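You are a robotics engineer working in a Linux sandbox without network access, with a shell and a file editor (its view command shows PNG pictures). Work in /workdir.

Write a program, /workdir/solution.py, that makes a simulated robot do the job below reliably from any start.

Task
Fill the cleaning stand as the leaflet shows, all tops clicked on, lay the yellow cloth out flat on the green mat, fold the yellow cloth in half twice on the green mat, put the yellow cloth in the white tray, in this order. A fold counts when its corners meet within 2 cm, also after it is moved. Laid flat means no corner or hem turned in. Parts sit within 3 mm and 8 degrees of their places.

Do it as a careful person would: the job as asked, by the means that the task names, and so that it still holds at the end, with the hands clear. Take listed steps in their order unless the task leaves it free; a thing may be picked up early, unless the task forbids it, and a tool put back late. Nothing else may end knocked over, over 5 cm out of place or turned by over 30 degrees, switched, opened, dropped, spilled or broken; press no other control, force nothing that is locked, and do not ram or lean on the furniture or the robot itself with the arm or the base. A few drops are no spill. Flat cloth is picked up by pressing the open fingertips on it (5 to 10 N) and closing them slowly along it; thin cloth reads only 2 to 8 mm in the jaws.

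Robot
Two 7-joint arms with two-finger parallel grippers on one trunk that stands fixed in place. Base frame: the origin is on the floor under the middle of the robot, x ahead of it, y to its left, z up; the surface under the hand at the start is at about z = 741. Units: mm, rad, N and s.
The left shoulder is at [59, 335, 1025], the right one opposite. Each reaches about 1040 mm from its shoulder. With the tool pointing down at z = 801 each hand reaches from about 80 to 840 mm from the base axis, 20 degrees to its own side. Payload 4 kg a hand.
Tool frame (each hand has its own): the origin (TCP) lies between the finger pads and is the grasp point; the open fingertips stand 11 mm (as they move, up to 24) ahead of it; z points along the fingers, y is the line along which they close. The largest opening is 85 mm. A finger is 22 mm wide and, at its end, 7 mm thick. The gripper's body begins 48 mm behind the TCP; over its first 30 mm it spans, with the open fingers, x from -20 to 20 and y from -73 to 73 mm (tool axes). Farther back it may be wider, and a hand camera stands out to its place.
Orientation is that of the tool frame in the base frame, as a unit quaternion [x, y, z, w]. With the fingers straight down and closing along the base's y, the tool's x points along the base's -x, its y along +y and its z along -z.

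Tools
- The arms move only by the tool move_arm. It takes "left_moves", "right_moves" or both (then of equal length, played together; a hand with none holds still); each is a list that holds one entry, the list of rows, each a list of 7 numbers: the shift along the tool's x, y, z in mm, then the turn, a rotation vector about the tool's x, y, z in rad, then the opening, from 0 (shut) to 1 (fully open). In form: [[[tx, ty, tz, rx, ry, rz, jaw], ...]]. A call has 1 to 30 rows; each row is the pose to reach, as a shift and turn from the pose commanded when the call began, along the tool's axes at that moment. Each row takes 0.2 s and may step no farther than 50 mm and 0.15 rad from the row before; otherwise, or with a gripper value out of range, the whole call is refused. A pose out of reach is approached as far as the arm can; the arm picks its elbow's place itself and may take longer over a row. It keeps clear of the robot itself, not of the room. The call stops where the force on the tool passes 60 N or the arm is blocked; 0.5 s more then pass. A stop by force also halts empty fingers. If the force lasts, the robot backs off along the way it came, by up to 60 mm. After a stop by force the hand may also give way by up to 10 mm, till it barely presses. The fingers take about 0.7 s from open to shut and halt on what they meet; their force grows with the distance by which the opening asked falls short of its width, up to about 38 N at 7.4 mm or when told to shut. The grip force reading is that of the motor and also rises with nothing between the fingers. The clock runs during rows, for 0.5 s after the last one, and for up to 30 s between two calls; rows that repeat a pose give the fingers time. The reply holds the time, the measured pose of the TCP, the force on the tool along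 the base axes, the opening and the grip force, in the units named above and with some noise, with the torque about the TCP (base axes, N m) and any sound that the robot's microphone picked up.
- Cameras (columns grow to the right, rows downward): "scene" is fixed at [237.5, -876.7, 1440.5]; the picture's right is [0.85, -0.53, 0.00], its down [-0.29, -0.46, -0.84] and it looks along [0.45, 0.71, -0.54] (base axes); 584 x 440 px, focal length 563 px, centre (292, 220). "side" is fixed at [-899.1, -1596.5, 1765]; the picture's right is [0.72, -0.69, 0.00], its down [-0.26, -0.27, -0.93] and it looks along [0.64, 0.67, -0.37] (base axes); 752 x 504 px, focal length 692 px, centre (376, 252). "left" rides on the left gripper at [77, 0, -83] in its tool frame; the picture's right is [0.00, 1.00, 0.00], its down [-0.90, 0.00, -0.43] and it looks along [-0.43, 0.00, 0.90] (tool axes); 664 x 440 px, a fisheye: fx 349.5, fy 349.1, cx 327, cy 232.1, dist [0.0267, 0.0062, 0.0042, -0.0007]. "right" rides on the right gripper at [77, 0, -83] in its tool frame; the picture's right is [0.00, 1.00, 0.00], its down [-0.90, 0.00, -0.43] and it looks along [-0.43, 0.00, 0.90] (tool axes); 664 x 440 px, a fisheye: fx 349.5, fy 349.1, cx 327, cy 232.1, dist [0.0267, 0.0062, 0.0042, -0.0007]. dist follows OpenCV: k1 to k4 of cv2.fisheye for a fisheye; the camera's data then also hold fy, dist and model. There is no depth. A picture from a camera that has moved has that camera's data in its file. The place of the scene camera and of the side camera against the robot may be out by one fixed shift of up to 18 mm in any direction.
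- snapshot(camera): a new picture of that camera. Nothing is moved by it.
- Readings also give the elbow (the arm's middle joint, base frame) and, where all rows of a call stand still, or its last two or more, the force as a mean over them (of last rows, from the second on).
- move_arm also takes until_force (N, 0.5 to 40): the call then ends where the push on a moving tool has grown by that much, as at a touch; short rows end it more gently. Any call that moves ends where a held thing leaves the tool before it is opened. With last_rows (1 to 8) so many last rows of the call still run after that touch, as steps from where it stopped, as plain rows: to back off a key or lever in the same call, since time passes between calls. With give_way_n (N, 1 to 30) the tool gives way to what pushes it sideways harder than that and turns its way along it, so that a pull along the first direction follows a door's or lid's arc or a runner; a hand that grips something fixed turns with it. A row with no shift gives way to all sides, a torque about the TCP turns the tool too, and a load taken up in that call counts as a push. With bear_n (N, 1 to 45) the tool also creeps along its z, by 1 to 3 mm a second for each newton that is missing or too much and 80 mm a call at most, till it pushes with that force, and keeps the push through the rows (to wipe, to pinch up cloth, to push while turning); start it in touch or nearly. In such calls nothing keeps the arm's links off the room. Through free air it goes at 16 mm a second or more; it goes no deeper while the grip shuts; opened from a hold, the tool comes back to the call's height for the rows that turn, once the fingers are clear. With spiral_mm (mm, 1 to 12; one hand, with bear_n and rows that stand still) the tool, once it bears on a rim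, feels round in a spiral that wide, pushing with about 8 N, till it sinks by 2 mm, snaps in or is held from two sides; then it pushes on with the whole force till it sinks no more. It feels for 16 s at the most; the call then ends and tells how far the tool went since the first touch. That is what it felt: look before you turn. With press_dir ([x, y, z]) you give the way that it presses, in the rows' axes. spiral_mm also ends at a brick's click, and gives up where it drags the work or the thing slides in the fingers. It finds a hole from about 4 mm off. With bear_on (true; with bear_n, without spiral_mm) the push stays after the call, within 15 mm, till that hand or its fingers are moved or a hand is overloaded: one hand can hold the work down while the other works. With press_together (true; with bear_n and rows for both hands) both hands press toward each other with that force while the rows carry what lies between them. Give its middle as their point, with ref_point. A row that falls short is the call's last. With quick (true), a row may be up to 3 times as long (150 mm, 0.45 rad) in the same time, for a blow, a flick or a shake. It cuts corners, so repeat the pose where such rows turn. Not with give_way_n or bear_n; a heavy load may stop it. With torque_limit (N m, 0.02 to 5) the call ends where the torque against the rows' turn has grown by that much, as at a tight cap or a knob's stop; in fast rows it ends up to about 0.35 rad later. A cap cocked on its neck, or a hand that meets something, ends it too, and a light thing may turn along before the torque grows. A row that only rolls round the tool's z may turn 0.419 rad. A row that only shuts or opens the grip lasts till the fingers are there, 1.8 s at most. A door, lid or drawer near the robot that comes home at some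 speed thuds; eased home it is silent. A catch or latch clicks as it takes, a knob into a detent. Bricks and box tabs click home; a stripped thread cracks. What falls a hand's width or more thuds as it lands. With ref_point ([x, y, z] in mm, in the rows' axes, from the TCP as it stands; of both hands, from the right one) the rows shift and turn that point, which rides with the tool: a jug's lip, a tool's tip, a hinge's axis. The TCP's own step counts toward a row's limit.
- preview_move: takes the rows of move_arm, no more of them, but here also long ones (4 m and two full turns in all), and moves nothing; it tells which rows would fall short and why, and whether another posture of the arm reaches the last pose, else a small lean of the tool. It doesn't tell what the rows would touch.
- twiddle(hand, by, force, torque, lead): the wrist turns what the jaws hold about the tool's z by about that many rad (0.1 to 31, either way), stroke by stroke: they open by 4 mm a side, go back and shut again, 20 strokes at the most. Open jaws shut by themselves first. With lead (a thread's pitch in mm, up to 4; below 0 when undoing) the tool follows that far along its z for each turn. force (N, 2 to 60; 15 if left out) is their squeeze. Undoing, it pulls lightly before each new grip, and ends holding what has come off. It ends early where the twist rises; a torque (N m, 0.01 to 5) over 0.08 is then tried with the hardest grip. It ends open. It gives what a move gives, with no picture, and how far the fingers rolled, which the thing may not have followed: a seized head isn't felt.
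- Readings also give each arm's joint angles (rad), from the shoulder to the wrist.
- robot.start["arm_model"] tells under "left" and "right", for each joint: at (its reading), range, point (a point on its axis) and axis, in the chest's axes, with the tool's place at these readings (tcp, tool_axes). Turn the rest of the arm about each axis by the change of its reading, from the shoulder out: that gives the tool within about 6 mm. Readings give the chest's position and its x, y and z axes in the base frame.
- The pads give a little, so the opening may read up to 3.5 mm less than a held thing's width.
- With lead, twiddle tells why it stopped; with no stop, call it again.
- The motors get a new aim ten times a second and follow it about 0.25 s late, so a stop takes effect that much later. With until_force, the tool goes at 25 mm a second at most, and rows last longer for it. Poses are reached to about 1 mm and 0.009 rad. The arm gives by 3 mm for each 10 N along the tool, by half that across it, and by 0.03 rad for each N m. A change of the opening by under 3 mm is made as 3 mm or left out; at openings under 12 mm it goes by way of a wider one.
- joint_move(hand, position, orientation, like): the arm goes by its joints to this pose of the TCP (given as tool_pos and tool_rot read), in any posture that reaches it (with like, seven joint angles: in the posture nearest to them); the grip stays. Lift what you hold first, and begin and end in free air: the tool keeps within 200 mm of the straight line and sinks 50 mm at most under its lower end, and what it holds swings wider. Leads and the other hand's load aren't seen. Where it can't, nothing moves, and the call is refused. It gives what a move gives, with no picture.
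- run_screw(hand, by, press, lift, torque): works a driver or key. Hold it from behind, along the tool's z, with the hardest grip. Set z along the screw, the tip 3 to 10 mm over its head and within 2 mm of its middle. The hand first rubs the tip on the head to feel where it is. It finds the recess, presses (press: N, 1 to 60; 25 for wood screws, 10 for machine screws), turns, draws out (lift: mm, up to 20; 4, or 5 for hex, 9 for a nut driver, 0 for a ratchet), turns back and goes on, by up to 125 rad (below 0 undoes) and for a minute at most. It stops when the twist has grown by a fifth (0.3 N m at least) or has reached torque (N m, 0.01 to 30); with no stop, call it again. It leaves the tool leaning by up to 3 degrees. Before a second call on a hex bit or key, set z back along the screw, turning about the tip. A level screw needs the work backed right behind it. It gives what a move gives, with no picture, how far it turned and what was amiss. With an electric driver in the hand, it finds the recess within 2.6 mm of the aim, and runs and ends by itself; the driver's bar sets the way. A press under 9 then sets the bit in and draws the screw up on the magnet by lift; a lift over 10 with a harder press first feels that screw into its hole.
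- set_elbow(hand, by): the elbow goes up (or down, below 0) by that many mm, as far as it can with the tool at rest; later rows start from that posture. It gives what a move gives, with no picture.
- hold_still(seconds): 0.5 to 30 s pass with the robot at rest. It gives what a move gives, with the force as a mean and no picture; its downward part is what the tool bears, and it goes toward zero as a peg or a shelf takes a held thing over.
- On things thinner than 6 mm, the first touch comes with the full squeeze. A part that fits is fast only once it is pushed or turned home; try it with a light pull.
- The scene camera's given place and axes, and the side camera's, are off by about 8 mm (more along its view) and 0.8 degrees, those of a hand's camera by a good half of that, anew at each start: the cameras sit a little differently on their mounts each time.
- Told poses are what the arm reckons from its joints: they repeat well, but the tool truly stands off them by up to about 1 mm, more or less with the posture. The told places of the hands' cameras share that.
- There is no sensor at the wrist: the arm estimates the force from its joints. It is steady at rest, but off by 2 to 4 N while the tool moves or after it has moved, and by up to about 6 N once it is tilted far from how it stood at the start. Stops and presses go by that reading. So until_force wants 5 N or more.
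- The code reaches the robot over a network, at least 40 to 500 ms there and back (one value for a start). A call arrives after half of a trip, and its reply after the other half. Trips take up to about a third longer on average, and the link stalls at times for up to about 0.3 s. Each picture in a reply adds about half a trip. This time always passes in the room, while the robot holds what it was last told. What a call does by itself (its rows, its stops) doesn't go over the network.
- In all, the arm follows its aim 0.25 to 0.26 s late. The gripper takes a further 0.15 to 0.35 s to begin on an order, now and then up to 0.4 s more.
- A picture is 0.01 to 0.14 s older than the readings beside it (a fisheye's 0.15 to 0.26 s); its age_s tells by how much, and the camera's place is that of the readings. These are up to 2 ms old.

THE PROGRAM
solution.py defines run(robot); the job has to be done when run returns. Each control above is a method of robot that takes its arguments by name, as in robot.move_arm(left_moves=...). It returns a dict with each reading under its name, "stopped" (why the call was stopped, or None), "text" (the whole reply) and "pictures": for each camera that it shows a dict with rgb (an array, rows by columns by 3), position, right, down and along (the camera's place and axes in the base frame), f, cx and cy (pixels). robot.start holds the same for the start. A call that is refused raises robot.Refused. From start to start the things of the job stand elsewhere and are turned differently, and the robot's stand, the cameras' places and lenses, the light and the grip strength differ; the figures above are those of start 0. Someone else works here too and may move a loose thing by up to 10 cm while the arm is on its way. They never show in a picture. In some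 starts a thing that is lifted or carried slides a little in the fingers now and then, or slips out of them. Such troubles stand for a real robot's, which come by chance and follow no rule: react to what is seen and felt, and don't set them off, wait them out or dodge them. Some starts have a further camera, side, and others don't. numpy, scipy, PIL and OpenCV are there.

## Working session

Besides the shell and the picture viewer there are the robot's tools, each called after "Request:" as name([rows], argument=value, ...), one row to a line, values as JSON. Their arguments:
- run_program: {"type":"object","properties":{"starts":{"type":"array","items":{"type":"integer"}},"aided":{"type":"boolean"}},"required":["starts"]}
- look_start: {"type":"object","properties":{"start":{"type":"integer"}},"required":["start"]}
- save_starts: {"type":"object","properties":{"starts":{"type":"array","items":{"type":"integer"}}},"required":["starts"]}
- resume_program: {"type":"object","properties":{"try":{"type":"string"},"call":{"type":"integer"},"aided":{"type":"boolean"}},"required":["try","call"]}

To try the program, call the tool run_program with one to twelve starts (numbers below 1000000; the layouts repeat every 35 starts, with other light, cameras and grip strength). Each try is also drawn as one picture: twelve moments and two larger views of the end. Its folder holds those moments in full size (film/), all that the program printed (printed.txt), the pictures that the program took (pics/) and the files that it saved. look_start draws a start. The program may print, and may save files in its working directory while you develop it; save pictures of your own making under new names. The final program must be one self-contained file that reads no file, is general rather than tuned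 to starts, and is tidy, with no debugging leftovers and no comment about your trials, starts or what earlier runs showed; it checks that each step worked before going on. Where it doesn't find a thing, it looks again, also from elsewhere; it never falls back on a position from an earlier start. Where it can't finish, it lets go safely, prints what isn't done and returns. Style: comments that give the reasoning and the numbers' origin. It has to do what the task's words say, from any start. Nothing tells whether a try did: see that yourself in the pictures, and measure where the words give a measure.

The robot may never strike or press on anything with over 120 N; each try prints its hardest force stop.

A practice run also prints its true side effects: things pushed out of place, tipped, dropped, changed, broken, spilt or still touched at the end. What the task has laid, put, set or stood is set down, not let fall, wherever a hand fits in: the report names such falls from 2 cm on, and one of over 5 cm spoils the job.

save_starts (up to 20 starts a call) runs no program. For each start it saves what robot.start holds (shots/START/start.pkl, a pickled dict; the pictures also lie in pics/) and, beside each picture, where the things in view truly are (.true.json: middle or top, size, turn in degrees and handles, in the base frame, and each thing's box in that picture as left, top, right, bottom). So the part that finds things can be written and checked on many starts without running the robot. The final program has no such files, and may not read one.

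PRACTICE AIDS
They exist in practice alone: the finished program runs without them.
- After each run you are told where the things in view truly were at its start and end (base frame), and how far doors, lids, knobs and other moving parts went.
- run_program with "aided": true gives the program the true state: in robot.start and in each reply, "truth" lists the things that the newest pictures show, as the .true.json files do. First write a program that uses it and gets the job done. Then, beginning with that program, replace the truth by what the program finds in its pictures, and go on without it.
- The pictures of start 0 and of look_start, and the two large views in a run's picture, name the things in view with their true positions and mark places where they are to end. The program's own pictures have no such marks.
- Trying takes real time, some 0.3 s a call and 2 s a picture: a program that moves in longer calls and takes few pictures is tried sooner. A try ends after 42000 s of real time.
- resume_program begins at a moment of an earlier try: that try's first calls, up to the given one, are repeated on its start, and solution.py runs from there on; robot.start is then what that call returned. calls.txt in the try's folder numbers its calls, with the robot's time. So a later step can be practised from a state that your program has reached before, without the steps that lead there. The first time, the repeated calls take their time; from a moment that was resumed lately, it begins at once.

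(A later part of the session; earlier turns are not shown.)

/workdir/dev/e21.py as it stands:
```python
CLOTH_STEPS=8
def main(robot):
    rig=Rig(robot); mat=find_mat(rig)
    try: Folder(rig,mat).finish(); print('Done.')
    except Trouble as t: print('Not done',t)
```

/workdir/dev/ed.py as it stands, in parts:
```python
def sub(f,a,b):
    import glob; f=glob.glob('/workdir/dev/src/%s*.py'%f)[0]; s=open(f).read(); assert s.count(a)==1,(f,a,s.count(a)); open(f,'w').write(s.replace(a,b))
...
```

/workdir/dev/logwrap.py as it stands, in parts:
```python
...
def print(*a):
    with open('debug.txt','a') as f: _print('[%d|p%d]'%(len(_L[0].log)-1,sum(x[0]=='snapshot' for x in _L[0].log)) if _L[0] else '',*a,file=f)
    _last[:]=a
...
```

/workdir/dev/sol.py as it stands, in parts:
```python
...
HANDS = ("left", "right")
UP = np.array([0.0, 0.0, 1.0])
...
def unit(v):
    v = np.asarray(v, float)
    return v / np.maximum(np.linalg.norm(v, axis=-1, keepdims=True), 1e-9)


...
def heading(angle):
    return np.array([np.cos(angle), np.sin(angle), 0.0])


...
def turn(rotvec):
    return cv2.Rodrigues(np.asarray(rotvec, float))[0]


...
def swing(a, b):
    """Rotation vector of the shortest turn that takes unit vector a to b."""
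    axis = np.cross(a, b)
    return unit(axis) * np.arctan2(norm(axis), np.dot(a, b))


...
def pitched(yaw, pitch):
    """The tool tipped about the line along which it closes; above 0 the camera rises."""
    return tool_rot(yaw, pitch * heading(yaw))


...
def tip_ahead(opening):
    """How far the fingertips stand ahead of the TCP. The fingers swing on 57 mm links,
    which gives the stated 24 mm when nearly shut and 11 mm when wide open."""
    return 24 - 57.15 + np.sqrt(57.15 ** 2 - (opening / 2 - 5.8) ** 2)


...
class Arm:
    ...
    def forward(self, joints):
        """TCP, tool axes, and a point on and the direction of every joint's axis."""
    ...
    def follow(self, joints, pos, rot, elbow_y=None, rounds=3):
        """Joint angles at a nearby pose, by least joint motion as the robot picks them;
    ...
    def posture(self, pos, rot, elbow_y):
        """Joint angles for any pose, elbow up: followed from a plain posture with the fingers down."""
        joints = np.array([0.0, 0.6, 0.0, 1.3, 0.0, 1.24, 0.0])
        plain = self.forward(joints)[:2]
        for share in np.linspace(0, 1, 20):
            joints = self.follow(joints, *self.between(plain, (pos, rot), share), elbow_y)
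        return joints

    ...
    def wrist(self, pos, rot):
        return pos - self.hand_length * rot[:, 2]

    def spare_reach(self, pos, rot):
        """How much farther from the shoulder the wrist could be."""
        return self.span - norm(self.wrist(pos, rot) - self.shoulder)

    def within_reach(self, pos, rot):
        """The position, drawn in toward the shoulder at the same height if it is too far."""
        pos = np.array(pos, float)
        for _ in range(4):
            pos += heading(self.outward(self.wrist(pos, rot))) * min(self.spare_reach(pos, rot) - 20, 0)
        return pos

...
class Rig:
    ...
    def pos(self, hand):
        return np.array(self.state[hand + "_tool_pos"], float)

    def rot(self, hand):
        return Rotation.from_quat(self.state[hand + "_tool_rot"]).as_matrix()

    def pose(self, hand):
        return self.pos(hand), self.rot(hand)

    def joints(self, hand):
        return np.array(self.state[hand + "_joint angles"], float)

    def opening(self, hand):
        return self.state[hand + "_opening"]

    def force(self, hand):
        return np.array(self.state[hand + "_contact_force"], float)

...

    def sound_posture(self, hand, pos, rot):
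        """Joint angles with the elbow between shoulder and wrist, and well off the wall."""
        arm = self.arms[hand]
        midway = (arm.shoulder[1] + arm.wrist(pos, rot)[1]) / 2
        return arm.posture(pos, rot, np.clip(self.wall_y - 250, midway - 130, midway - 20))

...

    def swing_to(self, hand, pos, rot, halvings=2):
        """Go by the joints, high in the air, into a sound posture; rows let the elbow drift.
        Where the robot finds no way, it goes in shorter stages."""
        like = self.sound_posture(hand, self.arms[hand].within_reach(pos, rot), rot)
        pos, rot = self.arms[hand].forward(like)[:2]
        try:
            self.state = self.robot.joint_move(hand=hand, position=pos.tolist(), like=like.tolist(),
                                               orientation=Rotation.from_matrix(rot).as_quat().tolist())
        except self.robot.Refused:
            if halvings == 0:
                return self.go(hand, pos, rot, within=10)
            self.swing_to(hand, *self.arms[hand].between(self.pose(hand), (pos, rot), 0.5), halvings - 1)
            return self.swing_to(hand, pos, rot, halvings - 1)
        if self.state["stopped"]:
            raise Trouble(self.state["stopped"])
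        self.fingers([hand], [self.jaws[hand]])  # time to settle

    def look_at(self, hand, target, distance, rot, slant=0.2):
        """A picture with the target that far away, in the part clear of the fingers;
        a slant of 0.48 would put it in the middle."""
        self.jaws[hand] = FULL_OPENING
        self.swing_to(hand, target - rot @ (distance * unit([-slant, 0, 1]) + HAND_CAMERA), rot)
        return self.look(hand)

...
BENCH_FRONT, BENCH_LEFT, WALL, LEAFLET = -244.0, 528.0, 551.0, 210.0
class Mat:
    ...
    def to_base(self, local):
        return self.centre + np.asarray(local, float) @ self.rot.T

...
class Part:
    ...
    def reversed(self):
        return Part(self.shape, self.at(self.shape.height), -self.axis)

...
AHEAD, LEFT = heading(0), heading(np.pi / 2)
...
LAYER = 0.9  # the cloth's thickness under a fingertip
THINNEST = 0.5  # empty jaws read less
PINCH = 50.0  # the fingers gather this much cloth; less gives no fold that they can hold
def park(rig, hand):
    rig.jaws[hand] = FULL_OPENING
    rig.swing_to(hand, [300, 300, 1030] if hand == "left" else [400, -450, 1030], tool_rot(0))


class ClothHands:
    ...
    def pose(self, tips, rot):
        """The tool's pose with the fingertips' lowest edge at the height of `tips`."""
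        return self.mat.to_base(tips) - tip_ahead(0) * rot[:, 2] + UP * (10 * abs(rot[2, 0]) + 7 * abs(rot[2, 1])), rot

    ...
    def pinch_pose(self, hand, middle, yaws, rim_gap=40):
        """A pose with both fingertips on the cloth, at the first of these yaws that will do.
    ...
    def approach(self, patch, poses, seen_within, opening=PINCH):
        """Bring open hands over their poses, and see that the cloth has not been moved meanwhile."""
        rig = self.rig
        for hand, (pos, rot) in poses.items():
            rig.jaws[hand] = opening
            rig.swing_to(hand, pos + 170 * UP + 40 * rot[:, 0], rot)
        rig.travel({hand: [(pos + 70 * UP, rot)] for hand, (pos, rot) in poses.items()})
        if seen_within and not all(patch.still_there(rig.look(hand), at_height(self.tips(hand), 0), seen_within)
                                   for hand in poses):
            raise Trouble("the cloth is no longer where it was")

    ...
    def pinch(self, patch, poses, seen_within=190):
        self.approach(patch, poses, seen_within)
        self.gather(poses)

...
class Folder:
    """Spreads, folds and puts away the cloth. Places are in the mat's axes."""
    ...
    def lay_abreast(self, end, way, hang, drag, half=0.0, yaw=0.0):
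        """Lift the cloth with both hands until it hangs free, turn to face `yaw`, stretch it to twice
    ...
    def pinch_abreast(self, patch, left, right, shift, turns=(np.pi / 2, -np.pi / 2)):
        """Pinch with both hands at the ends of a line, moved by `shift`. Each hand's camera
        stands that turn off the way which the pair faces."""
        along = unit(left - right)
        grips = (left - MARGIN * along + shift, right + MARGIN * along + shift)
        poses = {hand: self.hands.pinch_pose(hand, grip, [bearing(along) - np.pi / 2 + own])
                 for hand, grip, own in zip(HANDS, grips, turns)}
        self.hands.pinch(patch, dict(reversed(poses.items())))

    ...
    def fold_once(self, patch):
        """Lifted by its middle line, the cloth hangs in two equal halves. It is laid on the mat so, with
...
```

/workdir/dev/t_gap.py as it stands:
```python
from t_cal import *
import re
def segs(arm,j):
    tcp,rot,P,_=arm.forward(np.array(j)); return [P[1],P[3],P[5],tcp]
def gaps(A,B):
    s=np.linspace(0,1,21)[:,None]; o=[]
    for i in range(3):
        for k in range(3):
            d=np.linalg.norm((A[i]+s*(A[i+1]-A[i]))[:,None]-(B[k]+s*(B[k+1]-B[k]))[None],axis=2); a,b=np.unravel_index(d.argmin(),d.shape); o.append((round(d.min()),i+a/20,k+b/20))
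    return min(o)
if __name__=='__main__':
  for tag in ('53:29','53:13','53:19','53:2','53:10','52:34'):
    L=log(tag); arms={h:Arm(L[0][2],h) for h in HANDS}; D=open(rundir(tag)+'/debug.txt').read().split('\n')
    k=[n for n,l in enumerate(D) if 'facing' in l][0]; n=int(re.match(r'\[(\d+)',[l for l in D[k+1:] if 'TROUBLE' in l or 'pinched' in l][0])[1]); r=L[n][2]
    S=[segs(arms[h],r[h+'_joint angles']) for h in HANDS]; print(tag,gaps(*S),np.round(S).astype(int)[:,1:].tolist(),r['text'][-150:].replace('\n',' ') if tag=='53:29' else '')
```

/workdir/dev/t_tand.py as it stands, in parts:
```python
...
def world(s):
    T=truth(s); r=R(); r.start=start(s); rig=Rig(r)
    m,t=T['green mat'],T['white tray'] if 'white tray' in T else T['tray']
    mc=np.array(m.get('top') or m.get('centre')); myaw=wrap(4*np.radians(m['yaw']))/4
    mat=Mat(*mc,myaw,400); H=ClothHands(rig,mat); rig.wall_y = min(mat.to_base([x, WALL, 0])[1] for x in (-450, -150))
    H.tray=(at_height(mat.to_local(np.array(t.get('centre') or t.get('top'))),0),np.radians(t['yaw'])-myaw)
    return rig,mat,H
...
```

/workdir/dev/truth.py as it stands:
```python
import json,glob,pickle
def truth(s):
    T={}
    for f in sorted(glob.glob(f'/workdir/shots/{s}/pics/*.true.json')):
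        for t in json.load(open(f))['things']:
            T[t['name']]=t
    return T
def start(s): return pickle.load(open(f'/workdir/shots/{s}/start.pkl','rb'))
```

```bash
cd /workdir; for r in 48 52 53; do echo RUN $r; python3 dev/cs.py $r | cut -c1-420; done
```

```text
RUN 48
1: | .26#16 r2.3 l2.0 .49#29 P2.3 | .71#33 P2.3/3.3 .74#39 | 1.00#42 FLAT P4.0/2.0 | .49#48 oh24/27 R(12,0.03,0.97,0) F2.3/2.0 | .33#55 R(52,56,0.70,183) P5.6 l2.0 .36#68 P2.3 | .61#72 P3.3/5.0 | .76#78 P2.3/2.3 | .72#84 P3.3/3.3 | .77#90 P2.3/2.6 | .74#96 r0.0 r0.0 r0.0 P2.3 l2.0 .34#113 P2.3 | .77#117 P2.6/2.3 | .80#123 P3.6/3.3
2: | .28#16 r3.2 l2.0 .48#27 P2.3 | .59#31 P3.2 l2.0 .25#41 | .28#42 r2.0 l2.9 .39#52 P3.5 .38#55 P3.2 .40#58 P3.5 | .31#62 P3.5 l2.3 .24#72 | .25#73 r2.0 l2.9 .47#85 P2.3 | .44#89 P3.2 l2.0 .48#102 P2.3 | .45#106 r2.0 l2.0 .45#118 P2.3 | .72#122 P2.3/2.3 | .85#128 P11.3/2.9 | .85#134 P4.1/2.3 | .85#140 P9.9/5.2 | .85#146 P2.9 l2.3 .35#159 P2.9
3: | .25#16 r2.4 l1.5 .47#29 P3.6 .45#32 P2.4 | .42#36 P3.6 l2.0 .46#47 P3.2 .46#50 P2.8 | .69#54 P9.2/2.4 .73#60 | 1.00#63 FLAT P2.4/2.4 | .50#69 oh28/23 R(17,2,0.96,0) r0.0 r0.0 r0.0 P3.6 l2.4 .36#86 P8.8 .36#89 P3.6 .35#92 P9.2 | .43#96 P2.4 l2.8 .27#106 | .28#107 r2.0 l2.0 .57#117 P2.4 | .78#121 P7.6/2.4 .72#127 | 1.00#130 FLAT P2.4/2.4 | .49#136 oh26/25 R(12,2,0.97,0) F2.4/2.4 | .26#143 R(2,6,0.97,185) E3.6 | .2
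8: | .31#16 r0.0 r4.1 !(the cloth does not hang from the hand) | .22#22 !(the cloth is no longer where it was) | .18#24 r7.7 l1.7 !(a hand stays 53 mm short of its aim) | .33#37 P2.4 l2.4 .31#50 P2.4 | .33#54 r1.9 l1.9 .36#67 P2.4 | .34#71 P2.9 l2.9 .36#83 P2.9 | .35#87 r1.7 l1.9 .44#98 P3.6 .43#101 P3.1 .44#104 P2.9 | .25#108 P3.1 l1.9 .28#118 | .34#119 r0.0 r0.0 r1.7 l1.9 .45#135 P1.9 | .37#139 P4.3 l3.6 !(a hand s
12: | .31#16 r0.0 r3.2 !(the cloth does not hang from the hand) | .21#26 !(the cloth is no longer where it was) | .20#28 r7.6 l2.0 .33#38 P2.4 | .73#42 P5.2/2.4 | .75#48 P2.4/2.8 | .75#54 P2.8/2.4 | .76#60 P2.8/2.8 | .77#66 P2.4 l2.0 .44#79 P2.4 | .53#83 !(the cloth is out of reach) | .53#84 !(the cloth is out of reach) | .53#85 !(the cloth is out of reach) | .53#86 !(the cloth is out of reach)
17: | .29#16 r2.1 l2.1 .44#26 P2.3 | .88#30 P2.3/2.3 .73#36 | .99#39 FLAT P2.3/2.3 | .49#45 oh26/26 R(10,0.5,0.98,0) !(w's line, as far along as the tool got) | .49#46 oh26/26 R(8,0.5,0.98,0) !(w's line, as far along as the tool got) | .49#47 oh27/26 R(8,1,0.98,0) !(w's line, as far along as the tool got) | .49#48 oh26/26 R(9,1,0.97,0) F2.9/2.1 | .26#55 R(0.94,7,0.97,0) E2.1 | .25#63 .25#64 .25#65 .25#66 .25#67 .25#6
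18: | .31#16 r0.0 r2.9 l0.0 l2.3 .30#37 P3.6 .32#40 P4.4 .31#43 P2.3 | .44#47 P2.3 l2.9 .20#60 | .29#61 r9.2 l2.0 .40#71 P2.3 !(a hand stays 296 mm short of its aim) | .29#75 .28#76 P2.3 l2.0 .32#86 P3.6 .30#89 P4.4 .30#92 | .30#93 r2.3 l2.9 .31#103 P3.2 .31#106 P4.0 .30#109 | .29#110 P4.4 l3.2 .42#120 P4.4 .40#123 P4.4 .41#126 P2.9 | .27#130 r0.0 r2.0 l2.3 .41#142 P3.2 .45#145 P4.8 .45#148 P2.9 | .29#152 P2.9 l2.3 .
21: | .23#16 r2.8 l2.0 .26#28 | .28#29 P2.4 l2.0 .43#41 P4.8 .44#44 P2.8 | .40#48 r1.6 l2.0 .47#61 P3.2 .45#64 P3.2 .45#67 P2.8 | .71#71 P2.4/2.4 .68#77 | 1.00#80 FLAT P2.4/2.4 | .49#86 oh27/28 R(9,2,0.97,0) F2.4/2.0 | .26#93 R(4,5,0.97,0) E4.0 | .26#101 R(8,4,0.96,0) in-8 DONE
24: | .29#16 r1.5 l1.9 .44#26 P1.9 | .86#30 P6.8/5.7 .70#36 | 1.00#39 FLAT P2.3/2.3 | .49#45 oh27/28 R(8,2,0.98,0) F2.3/2.3 | .26#52 R(6,6,0.97,0) E3.0 | .26#60 R(4,4,0.96,0) in5 !(the tray's rim is in the way) | .25#63 R(3,5,0.95,0) in2 DONE
25: | .27#16 r2.9 l2.0 .44#26 P2.3 | .86#30 P2.3/2.3 .75#36 | 1.01#39 FLAT P2.3/2.3 | .49#45 oh27/25 R(7,3,0.97,0) F2.3/2.3 | .24#52 R(-8,8,0.97,124) E3.5 | .10#60 .10#61 .10#62 .10#63 .09#64 .09#65 .09#66 .09#67 !(the yellow cloth is not in view) | .10#70 .10#71 .10#72 .10#73 .10#74 .10#75 .09#76 .09#77 !(the yellow cloth is not in view) | .10#80 .10#81 .09#82 .09#83 .09#84 .09#85 .09#86 .09#87 !(the yellow cloth is
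29: | .30#16 r0.0 r2.9 l2.0 .36#28 P3.2 .36#31 P2.3 | .72#35 P2.3/2.3 .75#41 | 1.00#44 FLAT P2.3/2.3 | .49#50 oh25/34 R(9,2,0.97,0) !(w's line, as far along as the tool got) | .49#51 oh25/34 R(9,2,0.96,0) !(commanded pose is now the measured one) | .49#52 oh25/34 R(8,2,0.97,0) F2.3/2.0 | .29#59 R(16,28,0.86,0) P3.2 l2.9 .25#72 | .26#73 r6.5 l2.9 .25#83 | .25#84 P4.9 l3.2 .19#97 | .24#98 r3.2 l3.2 .24#111 | .25#112 P3
34: | .29#16 r2.0 l2.0 .47#28 P2.3 | .62#32 !(the cloth is out of reach) | .62#33 !(the cloth is out of reach) | .62#34 !(the cloth is out of reach) | .62#35 !(the cloth is out of reach) | .62#36 P0.0 !(the cloth is not in the fingers) | .60#39 P2.3/4.0 | .63#45 P2.3/4.0 | .69#51 P8.5/4.3 | .68#57 P3.2/5.2 | .55#63 r2.9 l2.9 .36#76 P2.3 | .78#80 P2.3/2.3
RUN 52
2: stand(1 troubles) | .28#79 r8.4 l2.0 c288 .48#90 P2.3 .58#93 P2.3 .71#97 | 1.00#100 FLAT P2.3/2.3 | .49#106 oh28/23 R(12,2,0.94,0) F1.7/2.0 | .26#123 R(5,4,0.96,1195) r0.0 P2.9 l2.3 c231 r2.0 c268 l2.0 c324 .40#146 P3.2 .39#149 P3.5 .41#153 | .60#156 .63#157 P2.0 l2.0 c277 r2.0 c330 l2.0 c319 .41#182 P3.2 .29#185 P2.3 !(the yellow cloth is not in view) | !(the yellow cloth is not in view) | !(the yellow cloth is n
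8: | | | | | | | | | | | | !(eft elbow would come too near the wall) | !(eft elbow would come too near the wall) | !(eft elbow would come too near the wall) | !(eft elbow would come too near the wall) | !(eft elbow would come too near the wall) | !(eft elbow would come too near the wall) NOT:left elbow would come too near the wall.
12: stand(0 troubles) | .31#78 r0.0 P2.0 l2.0 c322 .48#92 P4.0 .40#95 P2.0 .43#99 | .61#102 .62#103 P0.8 !(the cloth is not in the fingers) | .25#106 r4.4 l2.0 c191 r2.0 c303 l2.0 c314 .36#130 P3.2 .40#133 P2.4 .33#137 | .55#140 .59#141 P2.4 l2.0 c239 r2.0 c332 l2.0 c312 .36#168 P3.2 .30#171 P9.6 .50#175 | .98#178 FLAT P2.4/2.4 | .49#184 oh29/19 R(4,3,0.95,0) F2.4/2.0 | .26#201 R(12,3,0.94,0) E7.6 | .26#206 R(6,11,0.
18: stand(0 troubles) | .31#71 r0.0 P2.3 l2.0 c324 .49#83 P2.3 .54#86 P2.3 .65#90 | 1.00#93 FLAT P2.3/2.3 | .50#99 oh22/23 R(5,3,0.97,0) F2.3/2.3 | .25#116 R(-4,8,0.98,68) E2.9 | .27#121 R(12,5,0.95,30) in-6 Done.
19: stand(1 troubles) | .21#79 r2.4 l1.9 c304 .32#92 | .38#93 P1.9 l2.9 c186 r1.9 c278 l1.9 c336 .45#117 P1.9 .40#120 P2.4 !(the yellow cloth is not in view) | !(the yellow cloth is not in view) | !(the yellow cloth is not in view) NOT:Reason: the yellow cloth is not in view.
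21: stand(1 troubles) | .23#79 r2.4 l2.8 c163 r2.4 c223 l2.8 c260 r2.0 c263 l1.6 c325 .40#124 P2.8 .37#127 P3.2 !(the yellow cloth is not in view) | !(the yellow cloth is not in view) | !(the yellow cloth is not in view) NOT:Reason: the yellow cloth is not in view.
27: stand(1 troubles) | .25#79 r2.8 l2.1 c298 .44#89 P2.4 .48#92 P2.4 .55#96 | .71#99 P2.4 l2.1 c344 .52#112 P2.1 .29#115 | .33#116 .32#117 r2.4 l2.1 c307 .47#130 P2.1 .43#133 P3.5 !(the yellow cloth is not in view) | !(the yellow cloth is not in view) | !(the yellow cloth is not in view) NOT:Reason: the yellow cloth is not in view.
28: stand(1 troubles) | .31#79 r2.5 l2.1 c316 .47#92 P9.1 .57#95 P2.5 .60#99 | .99#102 FLAT P2.5/2.5 | .49#108 oh25/26 R(3,3,0.96,0) F2.9/2.1 | .25#125 R(1,4,0.98,0) E2.5 | .26#130 R(19,-0.6,0.93,219) in3 Done.
29: stand(0 troubles) | .30#73 r0.0 P2.0 l2.0 c324 .47#85 P6.8 .53#88 P2.3 .52#92 | .70#95 P3.2 l2.0 c275 r1.6 c314 l2.0 c320 .44#120 P2.3 .35#123 P5.2 !(the yellow cloth is not in view) | !(the yellow cloth is not in view) | !(the yellow cloth is not in view) NOT:Reason: the yellow cloth is not in view.
34: stand(2 troubles) | .29#88 r1.6 l2.0 c314 .49#99 P1.6 .57#102 P4.3 .59#106 | .93#109 f1.5 P4.9/6.5 .71#115 | 1.01#118 FLAT P2.3/2.3 | .49#124 oh25/29 R(0.71,3,0.97,0) F2.3/2.0 | .26#141 R(3,6,0.96,1) E3.6 | .25#146 R(3,4,0.96,0) in-1 Done.
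RUN 53
1: | .26#16 r2.3 l1.7 c306 .52#27 P0.0 !(the cloth is not in the fingers) r2.0 c297 l2.0 c309 .36#44 !(the cloth is still a bundle) r1.7 c311 l2.0 c323 .52#60 P2.0 .32#62 P2.3 .35#65 !(the cloth lies doubled) r2.0 c333 l2.0 c319 .54#79 P2.0 .33#81 P2.3 .23#84 !(the cloth lies doubled) r2.0 c339 l2.0 c319 .46#102 P2.0 .28#104 P2.6 .08#109 !(the cloth lies doubled) !(the cloth stays tangled) | .34#110 r5.9 l2.0 c238 r2
2: | .28#16 r2.9 l2.0 c284 r2.0 c327 l2.0 c313 .51#42 P2.0 .30#44 !(no second corner lies open) r2.0 c302 l2.0 c321 .51#60 P2.0 .37#62 P2.0 .80#65 | .97#66 f1.7 !(a hand stays 38 mm short of its aim) | .97#67 f1.7 !(a hand stays 39 mm short of its aim) | .97#68 f1.7 !(a hand stays 38 mm short of its aim) | .97#69 f1.7 !(a hand stays 39 mm short of its aim) | .97#70 P2.0 l2.9 c169 r2.3 c223 l2.3 c338 .31#98 !(the clot
8: | .31#16 r0.0 P1.9 l1.9 c330 .51#28 P1.7 .38#30 P2.4 .37#33 !(the cloth lies doubled) r1.9 c330 l1.9 c336 .58#51 P0.0 !(the cloth is not in the fingers) r1.9 c339 l1.9 c333 .48#68 P1.9 .39#70 P1.9 .33#73 !(the cloth lies doubled) r1.9 c332 l1.9 c333 .53#89 P1.9 .36#91 P2.9 .05#94 !(the cloth lies doubled) r1.7 c326 l1.9 c317 .50#109 P1.9 .34#111 !(no second corner lies open) !(the cloth stays tangled) | .37#112 .3
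10: | .23#16 r2.0 l1.6 c296 .45#25 P2.0 .46#27 P3.6 .60#30 | .86#31 f1.8 !(a hand stays 65 mm short of its aim) NOT:e commanded pose is now the measured one
12: | .31#16 r0.0 P2.4 l2.0 c325 .54#29 P2.0 .37#31 P2.4 .48#34 | .73#35 f1.7 !(a hand stays 38 mm short of its aim) | .73#36 f1.7 !(a hand stays 37 mm short of its aim) | .73#37 f1.7 !(a hand stays 38 mm short of its aim) | .73#38 f1.7 !(a hand stays 39 mm short of its aim) | .73#39 P4.0 l2.0 c249 r2.0 c313 l2.0 c332 .51#62 P2.0 .35#64 P2.4 .78#67 | .95#68 f1.7 !(a hand stays 45 mm short of its aim) | .95#69 f1.7 !(
13: | .25#16 r2.7 l2.1 c291 .44#25 P2.3 .55#27 P2.3 .65#30 | .91#31 f1.8 !(a hand stays 75 mm short of its aim) | .91#32 f1.8 !(a hand stays 75 mm short of its aim) | .91#33 f1.8 !(a hand stays 76 mm short of its aim) | .91#34 f1.8 !(a hand stays 75 mm short of its aim) NOT:done a hand stays 75 mm short of its aim
17: | .29#16 r2.1 l2.1 c299 .48#26 P1.6 .51#28 P2.3 .71#31 | .99#32 FLAT P2.3/2.3 | .47#38 oh30/33 R(-3,4,0.94,0) !(w's line, as far along as the tool got) | .47#39 oh31/32 R(-4,3,0.95,0) F2.3/2.1 | .25#50 R(4,5,0.94,87) E3.6 | .24#55 R(8,-3,0.93,79) in-4 Done.
19: | .22#16 r2.4 l1.9 c293 .47#25 P1.9 .39#27 P1.9 .35#30 !(the cloth lies doubled) r1.9 c318 l1.9 c311 .57#46 P37.2 !(the cloth is not in the fingers) r1.9 c335 l1.9 c331 .41#65 P1.9 .31#67 P1.9 .43#70 | .78#71 .78#72 .78#73 f1.9 !(a hand stays 99 mm short of its aim) | .78#74 .79#75 .78#76 f1.9 !(a hand stays 101 mm short of its aim) | .78#77 .78#78 .78#79 f1.9 !(a hand stays 99 mm short of its aim) | .78#80 .78#8
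21: | .23#16 r2.8 l2.0 c164 r2.0 c319 l2.0 c322 .40#40 P3.2 .27#42 !(no second corner lies open) r2.0 c325 l2.0 c320 .37#59 !(the cloth is still a bundle) r2.0 c322 l2.0 c312 .44#77 P2.8 .29#79 !(no second corner lies open) r2.0 c313 l2.0 c309 .40#93 P2.4 .41#95 P2.4 .06#100 !(the cloth lies doubled) !(the cloth stays tangled) | .28#101 r8.0 l2.0 c248 r2.4 c324 l2.0 c320 .43#126 P3.2 .24#128 !(no second corner lies o
25: | .27#16 r2.3 l2.0 c292 .48#28 P2.0 .30#30 !(no second corner lies open) r2.0 c287 l2.0 c329 .56#48 P2.0 .36#50 P2.9 .06#55 !(the cloth lies doubled) r2.0 c322 l2.0 c332 .49#71 P2.3 .35#73 !(no second corner lies open) r2.0 c327 l2.0 c319 .49#89 P2.0 .35#91 !(no second corner lies open) r2.0 c326 l2.0 c325 .51#106 P2.0 .37#108 P2.3 .38#111 !(the cloth lies doubled) !(the cloth stays tangled) | .41#112 r3.2 l2.0 c
27: | .25#16 r2.4 l2.1 c303 .46#25 P2.1 .53#27 P2.4 .63#30 | .82#31 f1.7 !(a hand stays 59 mm short of its aim) | .82#32 f1.7 !(a hand stays 60 mm short of its aim) | .82#33 f1.7 !(a hand stays 60 mm short of its aim) | .82#34 f1.7 !(a hand stays 59 mm short of its aim) | .82#35 P2.1 l2.1 c179 r2.4 c345 l1.8 c306 .40#60 P2.4 .31#62 P2.4 .40#65 | .57#66 f1.7 !(a hand stays 51 mm short of its aim) | .57#67 .57#68 f1.7 
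29: | .30#16 r0.0 P2.0 l2.0 c331 .45#29 P2.0 .51#31 P2.3 .64#34 | .80#35 f1.7 !(a hand stays 38 mm short of its aim) | .80#36 f1.7 !(a hand stays 39 mm short of its aim) | .80#37 f1.7 !(a hand stays 38 mm short of its aim) | .80#38 f1.7 !(a hand stays 40 mm short of its aim) | .80#39 P2.0 l2.0 c182 r2.0 c322 l2.0 c323 .39#64 P2.3 .40#66 P2.0 .40#69 | .60#70 f1.8 !(a hand stays 59 mm short of its aim) | .60#71 f1.8 !(
```

```bash
cd /workdir/dev; cat sol.py | head -20; cat > t_tand2.py <<'E'
from t_tand import *
def post(rig,h,pos,rot,off):
    arm=rig.arms[h]
    if h=='left': return rig.sound_posture(h,pos,rot)
    return arm.posture(pos,rot,(arm.shoulder[1]+arm.wrist(pos,rot)[1])/2-off)
if __name__=='__main__':
  for s in (1,2,3,8,10,13,19,21,25,27,29,32,34):
    rig,mat,H=world(s); o=[]
    for C,f in (((118,-135),1.57),((118,-135),1.85)):
      C=np.array([*C,0.]); al=heading(f-np.pi/2); g={'right':C-14*al+33*heading(f),'left':C-283*al+33*heading(f)}
      try: P={h:H.pinch_pose(h,g[h],[f-np.pi/2]) for h in HANDS}
      except Trouble as t: o.append(str(t)[-14:]); continue
      for off,lp in ((20,0),(130,0),(20,.3),(130,.3)):
        Q=dict(P,left=H.pose(g['left'],pitched(mat.yaw+f-np.pi/2,lp))); G=[]
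        for z in (0,70,170):
            J={h:post(rig,h,rig.arms[h].within_reach(Q[h][0]+z*UP,Q[h][1]),Q[h][1],off) for h in HANDS}
            G.append(gaps(*[segs(rig.arms[h],J[h]) for h in HANDS])[0])
        o.append(str(G)+'%.1f'%J['right'][4])
      o.append('rp%.1f ||'%P['right'][1][2,0])
    print(s,*o)
E
python3 t_tand2.py
```

```text
"""Fill the cleaning stand, then spread, fold and put away the yellow cloth."""
import contextlib
import itertools

import cv2
import numpy as np
from scipy import ndimage
from scipy.optimize import least_squares
from scipy.spatial.transform import Rotation

HANDS = ("left", "right")
UP = np.array([0.0, 0.0, 1.0])
FULL_OPENING = 85.0


class Trouble(Exception):
    """A step did not go as planned; whoever catches this looks again and retries."""


# ---------------------------------------------------------------- geometry
1 [106, 92, 83]0.4 [172, 176, 180]1.1 [164, 142, 122]0.4 [228, 227, 222]1.1 rp0.2 || [60, 36, 23]0.4 [133, 134, 119]0.9 [78, 47, 33]0.4 [142, 146, 135]0.9 rp0.1 ||
2 [104, 95, 89]0.5 [190, 197, 182]1.0 [159, 143, 130]0.5 [240, 239, 226]1.0 rp0.2 || [67, 44, 31]0.4 [123, 126, 132]1.9 [107, 75, 45]0.4 [160, 156, 151]1.9 rp0.2 ||
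3 [93, 84, 78]0.5 [157, 164, 174]1.1 [154, 137, 121]0.5 [216, 218, 219]1.1 rp0.3 || [56, 36, 27]0.4 [130, 134, 130]1.8 [94, 61, 41]0.4 [154, 153, 148]1.8 rp0.2 ||
8 [190, 180, 173]0.4 [272, 282, 284]1.5 [261, 247, 231]0.4 [319, 321, 320]1.5 rp0.0 || [144, 124, 112]0.4 [217, 219, 226]1.5 [169, 151, 142]0.4 [235, 237, 238]1.5 rp0.0 ||
10 [149, 129, 114]0.3 [215, 212, 224]1.7 [177, 159, 148]0.3 [236, 237, 236]1.7 rp0.0 || [115, 83, 40]0.2 [147, 154, 155]1.7 [102, 69, 45]0.2 [133, 140, 144]1.7 rp0.0 ||
13 [146, 124, 101]0.2 [192, 194, 208]1.7 [164, 144, 131]0.2 [215, 216, 216]1.7 rp0.0 || [120, 87, 34]0.2 [135, 130, 137]1.3 [97, 63, 28]0.2 [112, 114, 121]1.3 rp0.0 ||
19 [163, 144, 125]0.2 [215, 219, 233]1.7 [197, 179, 166]0.2 [253, 253, 250]1.7 rp0.0 || [129, 99, 55]0.2 [158, 158, 159]1.2 [115, 87, 64]0.2 [148, 152, 156]1.2 rp0.0 ||
21 [87, 79, 73]0.4 [174, 175, 150]2.0 [134, 121, 109]0.4 [221, 212, 191]2.0 rp0.2 || [52, 26, 35]0.3 [107, 107, 129]1.5 [89, 50, 19]0.3 [131, 124, 122]1.5 rp0.2 ||
25 [82, 78, 72]0.5 [171, 172, 167]2.0 [134, 123, 112]0.5 [214, 219, 207]2.0 rp0.3 || [46, 28, 27]0.4 [109, 117, 122]1.1 [86, 55, 32]0.4 [140, 139, 133]1.1 rp0.3 ||
27 [121, 106, 96]0.4 [189, 193, 194]1.3 [169, 150, 136]0.4 [237, 237, 234]1.3 rp0.1 || [89, 62, 30]0.3 [131, 131, 127]1.0 [106, 72, 39]0.3 [141, 143, 139]1.0 rp0.1 ||
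29 [181, 159, 130]0.1 [220, 213, 215]1.2 [203, 185, 168]0.1 [250, 249, 248]1.2 rp0.0 || [153, 124, 72]0.1 [177, 163, 156]1.1 [120, 92, 66]0.1 [148, 144, 151]1.1 rp0.0 ||
32 [96, 88, 82]0.4 [187, 180, 186]1.8 [146, 133, 121]0.4 [237, 221, 224]1.8 rp0.2 || [57, 34, 23]0.4 [119, 122, 122]1.3 [95, 60, 34]0.4 [148, 142, 139]1.3 rp0.2 ||
34 [147, 134, 125]0.5 [223, 226, 227]0.9 [209, 191, 174]0.5 [285, 283, 276]0.9 rp0.1 || [94, 76, 65]0.4 [185, 185, 168]0.9 [105, 88, 84]0.4 [183, 185, 184]0.9 rp0.0 ||
```

```bash
cd /workdir/dev; cp -r src src_r53; cat > mock.py <<'E'
from t_tand import *
np.set_printoptions(precision=2,suppress=True,linewidth=220)
class Mock:
    class Refused(Exception): pass
    def __init__(s,rig,mat):
        s.rig,s.mat=rig,mat; s.q={h:rig.joints(h) for h in HANDS}; s.jaw={h:85. for h in HANDS}; s.reset(); rig.robot=s; rig.state=s.st()
    def reset(s): s.hist=[]
    def st(s,stop=None):
        d={'stopped':stop,'time_s':0}
        for h in HANDS:
            p,r=s.rig.arms[h].forward(s.q[h])[:2]
            d.update({h+'_tool_pos':p,h+'_tool_rot':Rotation.from_matrix(r).as_quat(),h+'_joint angles':s.q[h].copy(),h+'_opening':max(s.jaw[h],2.3),h+'_contact_force':np.zeros(3)})
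        return d
    def note(s): s.hist.append(np.r_[gaps(*[segs(s.rig.arms[h],s.q[h]) for h in HANDS])[0],s.q['left'],s.q['right']])
    def joint_move(s,hand,like,**k): s.q[hand]=np.array(like); s.note(); return s.st()
    def move_arm(s,until_force=None,**k):
        R={h:k[h+'_moves'][0] for h in HANDS if h+'_moves' in k}; P={h:s.rig.arms[h].forward(s.q[h])[:2] for h in R}
        for rows in zip(*R.values()):
            for h,w in zip(R,rows):
                p,r=P[h]; pp,rr=p+r@w[:3],r@turn(w[3:6]); s.q[h]=s.rig.arms[h].follow(s.q[h],pp,rr,rounds=4); s.jaw[h]=w[6]*85
            s.note()
            if until_force==6 and (pp+tip_ahead(s.jaw[h])*rr[:,2])[2]<s.mat.centre[2]+4: return s.st('touch')
        return s.st()
    def rep(s):
        H=np.array(s.hist); s.reset(); i=H[:,0].argmin()
        return 'gap %d@%d/%d j4 %.2f %.2f j6 %.2f..%.2f j7 %.1f %.1f'%(H[i,0],i,len(H),H[:,4].max(),H[:,11].max(),H[:,[6,13]].min(),H[:,[6,13]].max(),abs(H[:,7]).max(),abs(H[:,14]).max())
class C_:
    def __init__(s,p): s.point=s.tip=np.array([*p,0.])
class FakePatch:
    def __init__(s,cs): s.corners=[C_(c) for c in cs]; s.middle=np.mean([c.tip for c in s.corners],0)
    def still_there(s,*a): return True
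    def four_corners(s): return s.corners
    def box(s): return s.middle,-AHEAD,0,0
    def farthest(s,d): return max(s.corners,key=lambda c:c.tip@d)
def mock(k):
    rig,mat,H=world(k); M=Mock(rig,mat); rig.look=lambda h:None; F=Folder(rig,mat); F.hands.tray=H.tray
    park(rig,'left'); rig.look_at('right',mat.to_base([-30,0,0]),410,pitched(mat.yaw,.25),.23); M.reset(); return M,F
E
cat build.sh ed.py; grep -n "sol.py" *.sh *.py | head
```

```text
#!/bin/bash
# usage: build.sh [experiment.py]  (no arg: final)
cd /workdir
if [ -z "$1" ]; then cat dev/src/*.py | grep -v '#DEV' > solution.py
else cat dev/src/*.py | sed 's/^def run(robot)/def final_run(robot)/' > solution.py; cat dev/logwrap.py "$@" >> solution.py; fi
cat dev/src/*.py > dev/sol.py
python3 -m py_compile solution.py
def sub(f,a,b):
    import glob; f=glob.glob('/workdir/dev/src/%s*.py'%f)[0]; s=open(f).read(); assert s.count(a)==1,(f,a,s.count(a)); open(f,'w').write(s.replace(a,b))
def cut(f,a,b,new):
    import glob; f=glob.glob('/workdir/dev/src/%s*.py'%f)[0]; s=open(f).read(); i=s.index(a); j=s.index(b,i) if b else len(s); open(f,'w').write(s[:i]+new+s[j:])
build.sh:6:cat dev/src/*.py > dev/sol.py
```

```bash
cd /workdir/dev; cat > _t.py <<'E'
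from ed import *
sub('20','''    def sound_posture(self, hand, pos, rot):
        """Joint angles with the elbow between shoulder and wrist, and well off the wall."""
        arm = self.arms[hand]
        midway = (arm.shoulder[1] + arm.wrist(pos, rot)[1]) / 2
''','''    def sound_posture(self, hand, pos, rot, aside=0.0):
        """Joint angles with the elbow between shoulder and wrist, and well off the wall;
        or to the right of there by that share of the radius of the circle on which it can swing."""
        arm = self.arms[hand]
        radius = np.sqrt(max(arm.spare_reach(pos, rot), 0) * arm.span / 2)
        midway = (arm.shoulder[1] + arm.wrist(pos, rot)[1]) / 2 - aside * radius
''')
sub('20','def swing_to(self, hand, pos, rot, halvings=2):','def swing_to(self, hand, pos, rot, aside=0.0, halvings=2):')
sub('20','self.arms[hand].within_reach(pos, rot), rot)\n        pos, rot = self','self.arms[hand].within_reach(pos, rot), rot, aside)\n        pos, rot = self')
sub('20','(pos, rot), 0.5), halvings - 1)','(pos, rot), 0.5), aside, halvings - 1)')
sub('20','self.swing_to(hand, pos, rot, halvings - 1)','self.swing_to(hand, pos, rot, aside, halvings - 1)')
sub('75','''            rig.swing_to(hand, pos + 170 * UP + 40 * rot[:, 0], rot)
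''','''            rig.swing_to(hand, pos + 170 * UP + 40 * rot[:, 0], rot, ASIDE * (hand == "right" and len(poses) > 1))
''')
sub('75','THINNEST = 0.5','ASIDE = 0.5  # so far the right elbow swings out, to leave room for the left wrist behind its hand\nTHINNEST = 0.5')
E
python3 _t.py; ./build.sh dev/e21.py; cat > t_m1.py <<'E'
from mock import *
import sol,sys
sol.print=lambda *a:0; sol.CLOTH_=lambda *a,**k:0
def one(a):
    s,asd=a; sol.ASIDE=asd; o=[]
    for C,f in (((118,-135),1.57),((100,-150),1.3)):
        M,F=mock(s); C=np.array([*C,0.]); al=heading(f-np.pi/2)
        try:
            F.pinch_abreast(FakePatch([(0,0)]),C-297*al,C,33*heading(f),[-np.pi/2]*2); F.lay_abreast([BENCH_FRONT - 30, 0, 20], -AHEAD, 255, 110); o.append(M.rep())
        except Trouble as t: o.append(str(t))
    M,F=mock(s)
    try: F.fold_once(FakePatch([(-178,148),(-178,-148),(118,-148),(118,148)])); o.append(M.rep())
    except Trouble as t: o.append(str(t))
    return '%d %.1f '%a+' | '.join(o)
from multiprocessing import Pool
for l in Pool().map(one,[(s,a) for s in (1,3,8,10,13,21,25,29,32) for a in (0,.5)]): print(l)
E
nproc; time python3 t_m1.py
```

```text
2
1 0.0 gap 74@2/104 j4 2.20 2.05 j6 0.38..1.75 j7 1.2 2.2 | gap 134@2/98 j4 2.20 2.05 j6 0.38..1.76 j7 1.2 2.3 | gap 112@113/116 j4 2.05 1.18 j6 0.74..1.50 j7 1.3 1.9
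1 0.5 gap 100@2/104 j4 2.20 2.03 j6 0.38..1.81 j7 1.2 3.3 | gap 156@2/98 j4 2.20 2.03 j6 0.38..1.76 j7 1.2 3.2 | gap 142@86/116 j4 2.05 1.16 j6 0.74..1.62 j7 1.3 2.3
3 0.0 gap 69@2/104 j4 2.13 1.94 j6 0.42..1.73 j7 1.3 2.3 | gap 123@2/98 j4 2.14 1.94 j6 0.42..1.74 j7 1.3 2.3 | gap 111@113/116 j4 2.04 1.01 j6 0.74..1.60 j7 1.4 2.0
3 0.5 gap 89@2/104 j4 2.13 1.92 j6 0.42..1.73 j7 1.3 3.2 | gap 138@2/98 j4 2.14 1.92 j6 0.42..1.83 j7 1.3 3.2 | gap 141@86/116 j4 2.04 0.99 j6 0.74..1.70 j7 1.4 2.3
8 0.0 gap 162@2/102 j4 2.40 2.00 j6 0.27..1.73 j7 1.6 2.9 | gap 211@2/96 j4 2.41 2.00 j6 0.27..1.74 j7 1.6 2.9 | gap 187@86/116 j4 2.13 1.40 j6 0.48..1.55 j7 1.6 2.3
8 0.5 gap 188@59/102 j4 2.40 1.98 j6 0.27..1.83 j7 1.6 3.7 | gap 226@59/96 j4 2.41 1.98 j6 0.27..1.83 j7 1.6 3.7 | gap 204@77/116 j4 2.13 1.38 j6 0.48..1.69 j7 1.6 2.9
10 0.0 gap 106@2/102 j4 2.22 2.25 j6 0.36..1.74 j7 1.2 2.3 | gap 163@2/96 j4 2.22 2.25 j6 0.36..1.75 j7 1.3 2.4 | gap 151@113/116 j4 2.05 1.49 j6 0.72..1.51 j7 1.3 2.0
10 0.5 gap 139@2/102 j4 2.22 2.23 j6 0.38..1.80 j7 1.2 3.3 | gap 192@2/96 j4 2.22 2.23 j6 0.38..1.78 j7 1.3 3.3 | gap 181@86/116 j4 2.05 1.47 j6 0.72..1.63 j7 1.3 2.5
13 0.0 gap 95@2/102 j4 2.09 2.31 j6 0.34..1.75 j7 1.2 2.2 | gap 153@2/96 j4 2.09 2.30 j6 0.34..1.72 j7 1.2 2.2 | gap 145@113/116 j4 2.05 1.55 j6 0.76..1.55 j7 1.3 1.9
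13 0.5 gap 128@2/102 j4 2.09 2.29 j6 0.48..1.76 j7 1.2 3.0 | gap 182@2/96 j4 2.09 2.29 j6 0.48..1.76 j7 1.2 3.0 | gap 181@82/116 j4 2.05 1.53 j6 0.83..1.67 j7 1.3 2.5
21 0.0 gap 65@2/104 j4 2.05 1.98 j6 0.52..1.73 j7 1.2 2.1 | gap 113@2/98 j4 2.05 1.97 j6 0.51..1.74 j7 1.2 2.2 | gap 95@113/116 j4 2.05 1.03 j6 0.84..1.59 j7 1.3 1.9
21 0.5 gap 84@2/104 j4 2.05 1.95 j6 0.52..1.73 j7 1.2 3.0 | gap 128@2/98 j4 2.05 1.95 j6 0.51..1.74 j7 1.2 3.0 | gap 128@113/116 j4 2.05 1.01 j6 0.86..1.69 j7 1.3 2.2
25 0.0 gap 65@2/104 j4 2.04 1.86 j6 0.53..1.73 j7 1.3 2.3 | gap 104@2/98 j4 2.04 1.86 j6 0.53..1.75 j7 1.3 2.3 | gap 104@114/117 j4 2.04 0.87 j6 0.71..1.65 j7 1.4 2.0
25 0.5 gap 85@2/104 j4 2.04 1.84 j6 0.53..1.73 j7 1.3 3.0 | gap 123@2/98 j4 2.04 1.84 j6 0.53..1.75 j7 1.3 3.0 | gap 131@114/117 j4 2.04 0.85 j6 0.83..1.76 j7 1.4 2.3
29 0.0 gap 122@2/102 j4 2.25 2.34 j6 0.32..1.76 j7 1.3 2.5 | gap 176@2/96 j4 2.25 2.34 j6 0.32..1.74 j7 1.3 2.4 | gap 176@113/116 j4 2.05 1.68 j6 0.68..1.52 j7 1.4 2.1
29 0.5 gap 165@2/102 j4 2.25 2.32 j6 0.37..1.84 j7 1.3 3.3 | gap 212@59/96 j4 2.25 2.32 j6 0.38..1.81 j7 1.3 3.2 | gap 201@72/116 j4 2.05 1.66 j6 0.70..1.64 j7 1.4 2.7
32 0.0 gap 74@2/104 j4 2.14 1.97 j6 0.45..1.75 j7 1.3 2.3 | gap 120@2/98 j4 2.14 1.97 j6 0.44..1.76 j7 1.3 2.3 | gap 106@113/116 j4 2.04 1.05 j6 0.77..1.59 j7 1.3 1.9
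32 0.5 gap 94@2/104 j4 2.14 1.95 j6 0.45..1.75 j7 1.3 3.1 | gap 136@2/98 j4 2.14 1.94 j6 0.44..1.78 j7 1.3 3.2 | gap 140@86/116 j4 2.04 1.03 j6 0.77..1.71 j7 1.3 2.3
real	0m11.791s
user	0m22.517s
sys	0m0.142s
```

```bash
cd /workdir/dev; cat > _t.py <<'E'
from ed import *
sub('75','''        rig = self.rig
        for hand, (pos, rot) in poses.items():
            rig.jaws[hand] = opening
            rig.swing_to(hand, pos + 170 * UP + 40 * rot[:, 0], rot, ASIDE * (hand == "right" and len(poses) > 1))
''','''        rig, middle = self.rig, np.mean([pos for pos, _ in poses.values()], axis=0)
        for hand, (pos, rot) in sorted(poses.items(), reverse=True):
            rig.jaws[hand] = opening
            rig.swing_to(hand, pos + 160 * UP + 60 * unit(pos - middle), rot, ASIDE * (hand == "right" and len(poses) > 1))
''')
sub('80','self.hands.pinch(patch, dict(reversed(poses.items())))','self.hands.pinch(patch, poses)')
E
python3 _t.py; ./build.sh dev/e21.py; sed -i 's/for a in (0,.5)/for a in (0,.3,.5)/; s/(1,3,8,10,13,21,25,29,32)/(1,8,13,21,25,32)/; s/(((118,-135),1.57),((100,-150),1.3))/(((100,-150),1.3),((85,-165),1.2))/' t_m1.py; python3 t_m1.py
```

```text
1 0.0 gap 145@6/98 j4 2.20 2.05 j6 0.39..1.76 j7 1.3 2.3 | gap 166@6/98 j4 2.20 2.05 j6 0.39..1.72 j7 1.3 2.3 | gap 112@113/116 j4 2.05 1.18 j6 0.73..1.50 j7 1.4 1.9
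1 0.3 gap 159@6/98 j4 2.20 2.04 j6 0.39..1.76 j7 1.3 2.7 | gap 180@61/98 j4 2.20 2.04 j6 0.39..1.72 j7 1.3 2.7 | gap 136@86/116 j4 2.05 1.16 j6 0.73..1.55 j7 1.4 2.2
1 0.5 gap 169@61/98 j4 2.20 2.03 j6 0.39..1.76 j7 1.3 3.2 | gap 186@61/98 j4 2.20 2.03 j6 0.39..1.72 j7 1.3 3.2 | gap 142@86/116 j4 2.05 1.16 j6 0.73..1.62 j7 1.4 2.3
8 0.0 gap 215@59/96 j4 2.41 2.00 j6 0.29..1.75 j7 1.9 2.9 | gap 229@59/96 j4 2.41 2.00 j6 0.30..1.75 j7 1.9 2.9 | gap 187@86/116 j4 2.13 1.40 j6 0.47..1.55 j7 1.7 2.3
8 0.3 gap 224@59/96 j4 2.41 1.98 j6 0.29..1.75 j7 1.9 3.4 | gap 238@59/96 j4 2.41 1.98 j6 0.30..1.75 j7 1.9 3.4 | gap 198@86/116 j4 2.13 1.38 j6 0.47..1.61 j7 1.7 2.6
8 0.5 gap 226@59/96 j4 2.41 1.98 j6 0.29..1.82 j7 1.9 3.6 | gap 240@59/96 j4 2.41 1.98 j6 0.30..1.81 j7 1.9 3.6 | gap 204@77/116 j4 2.13 1.38 j6 0.47..1.68 j7 1.7 2.8
13 0.0 gap 159@59/96 j4 2.09 2.30 j6 0.34..1.72 j7 1.3 2.2 | gap 177@59/96 j4 2.09 2.30 j6 0.34..1.73 j7 1.3 2.2 | gap 146@113/116 j4 2.05 1.55 j6 0.76..1.55 j7 1.4 1.9
13 0.3 gap 175@59/96 j4 2.09 2.30 j6 0.39..1.72 j7 1.3 2.6 | gap 193@59/96 j4 2.09 2.30 j6 0.39..1.73 j7 1.3 2.6 | gap 174@82/116 j4 2.05 1.53 j6 0.83..1.61 j7 1.4 2.3
13 0.5 gap 187@59/96 j4 2.09 2.29 j6 0.48..1.75 j7 1.3 3.0 | gap 204@59/96 j4 2.09 2.29 j6 0.48..1.75 j7 1.3 3.0 | gap 181@82/116 j4 2.05 1.53 j6 0.83..1.67 j7 1.4 2.5
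21 0.0 gap 123@6/98 j4 2.05 1.97 j6 0.51..1.74 j7 1.3 2.2 | gap 141@6/98 j4 2.05 1.97 j6 0.51..1.73 j7 1.3 2.2 | gap 95@113/116 j4 2.05 1.03 j6 0.84..1.59 j7 1.4 1.9
21 0.3 gap 136@6/98 j4 2.05 1.96 j6 0.51..1.74 j7 1.3 2.6 | gap 155@6/98 j4 2.05 1.96 j6 0.51..1.73 j7 1.3 2.6 | gap 116@113/116 j4 2.05 1.02 j6 0.86..1.64 j7 1.4 2.1
21 0.5 gap 144@6/98 j4 2.05 1.95 j6 0.51..1.74 j7 1.3 3.0 | gap 165@6/98 j4 2.05 1.95 j6 0.51..1.73 j7 1.3 3.0 | gap 128@113/116 j4 2.05 1.01 j6 0.86..1.69 j7 1.4 2.2
25 0.0 gap 115@6/98 j4 2.04 1.86 j6 0.53..1.75 j7 1.3 2.3 | gap 129@6/98 j4 2.04 1.86 j6 0.53..1.75 j7 1.3 2.4 | gap 103@114/117 j4 2.04 0.87 j6 0.71..1.65 j7 1.4 2.0
25 0.3 gap 126@6/98 j4 2.04 1.85 j6 0.53..1.75 j7 1.3 2.8 | gap 141@6/98 j4 2.04 1.85 j6 0.53..1.75 j7 1.3 2.8 | gap 119@114/117 j4 2.04 0.86 j6 0.78..1.70 j7 1.4 2.1
25 0.5 gap 130@6/98 j4 2.04 1.84 j6 0.53..1.75 j7 1.3 3.1 | gap 146@6/98 j4 2.04 1.84 j6 0.53..1.77 j7 1.3 3.1 | gap 129@114/117 j4 2.04 0.85 j6 0.83..1.75 j7 1.4 2.3
32 0.0 gap 132@6/98 j4 2.14 1.97 j6 0.45..1.76 j7 1.3 2.3 | gap 149@6/98 j4 2.14 1.97 j6 0.45..1.77 j7 1.3 2.3 | gap 105@113/116 j4 2.04 1.05 j6 0.77..1.59 j7 1.4 1.9
32 0.3 gap 146@6/98 j4 2.14 1.95 j6 0.45..1.76 j7 1.3 2.8 | gap 164@6/98 j4 2.14 1.95 j6 0.45..1.77 j7 1.3 2.8 | gap 128@113/116 j4 2.04 1.04 j6 0.77..1.64 j7 1.4 2.2
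32 0.5 gap 155@6/98 j4 2.14 1.94 j6 0.45..1.85 j7 1.3 3.2 | gap 174@6/98 j4 2.14 1.94 j6 0.45..1.88 j7 1.3 3.2 | gap 140@86/116 j4 2.04 1.03 j6 0.77..1.70 j7 1.4 2.3
```

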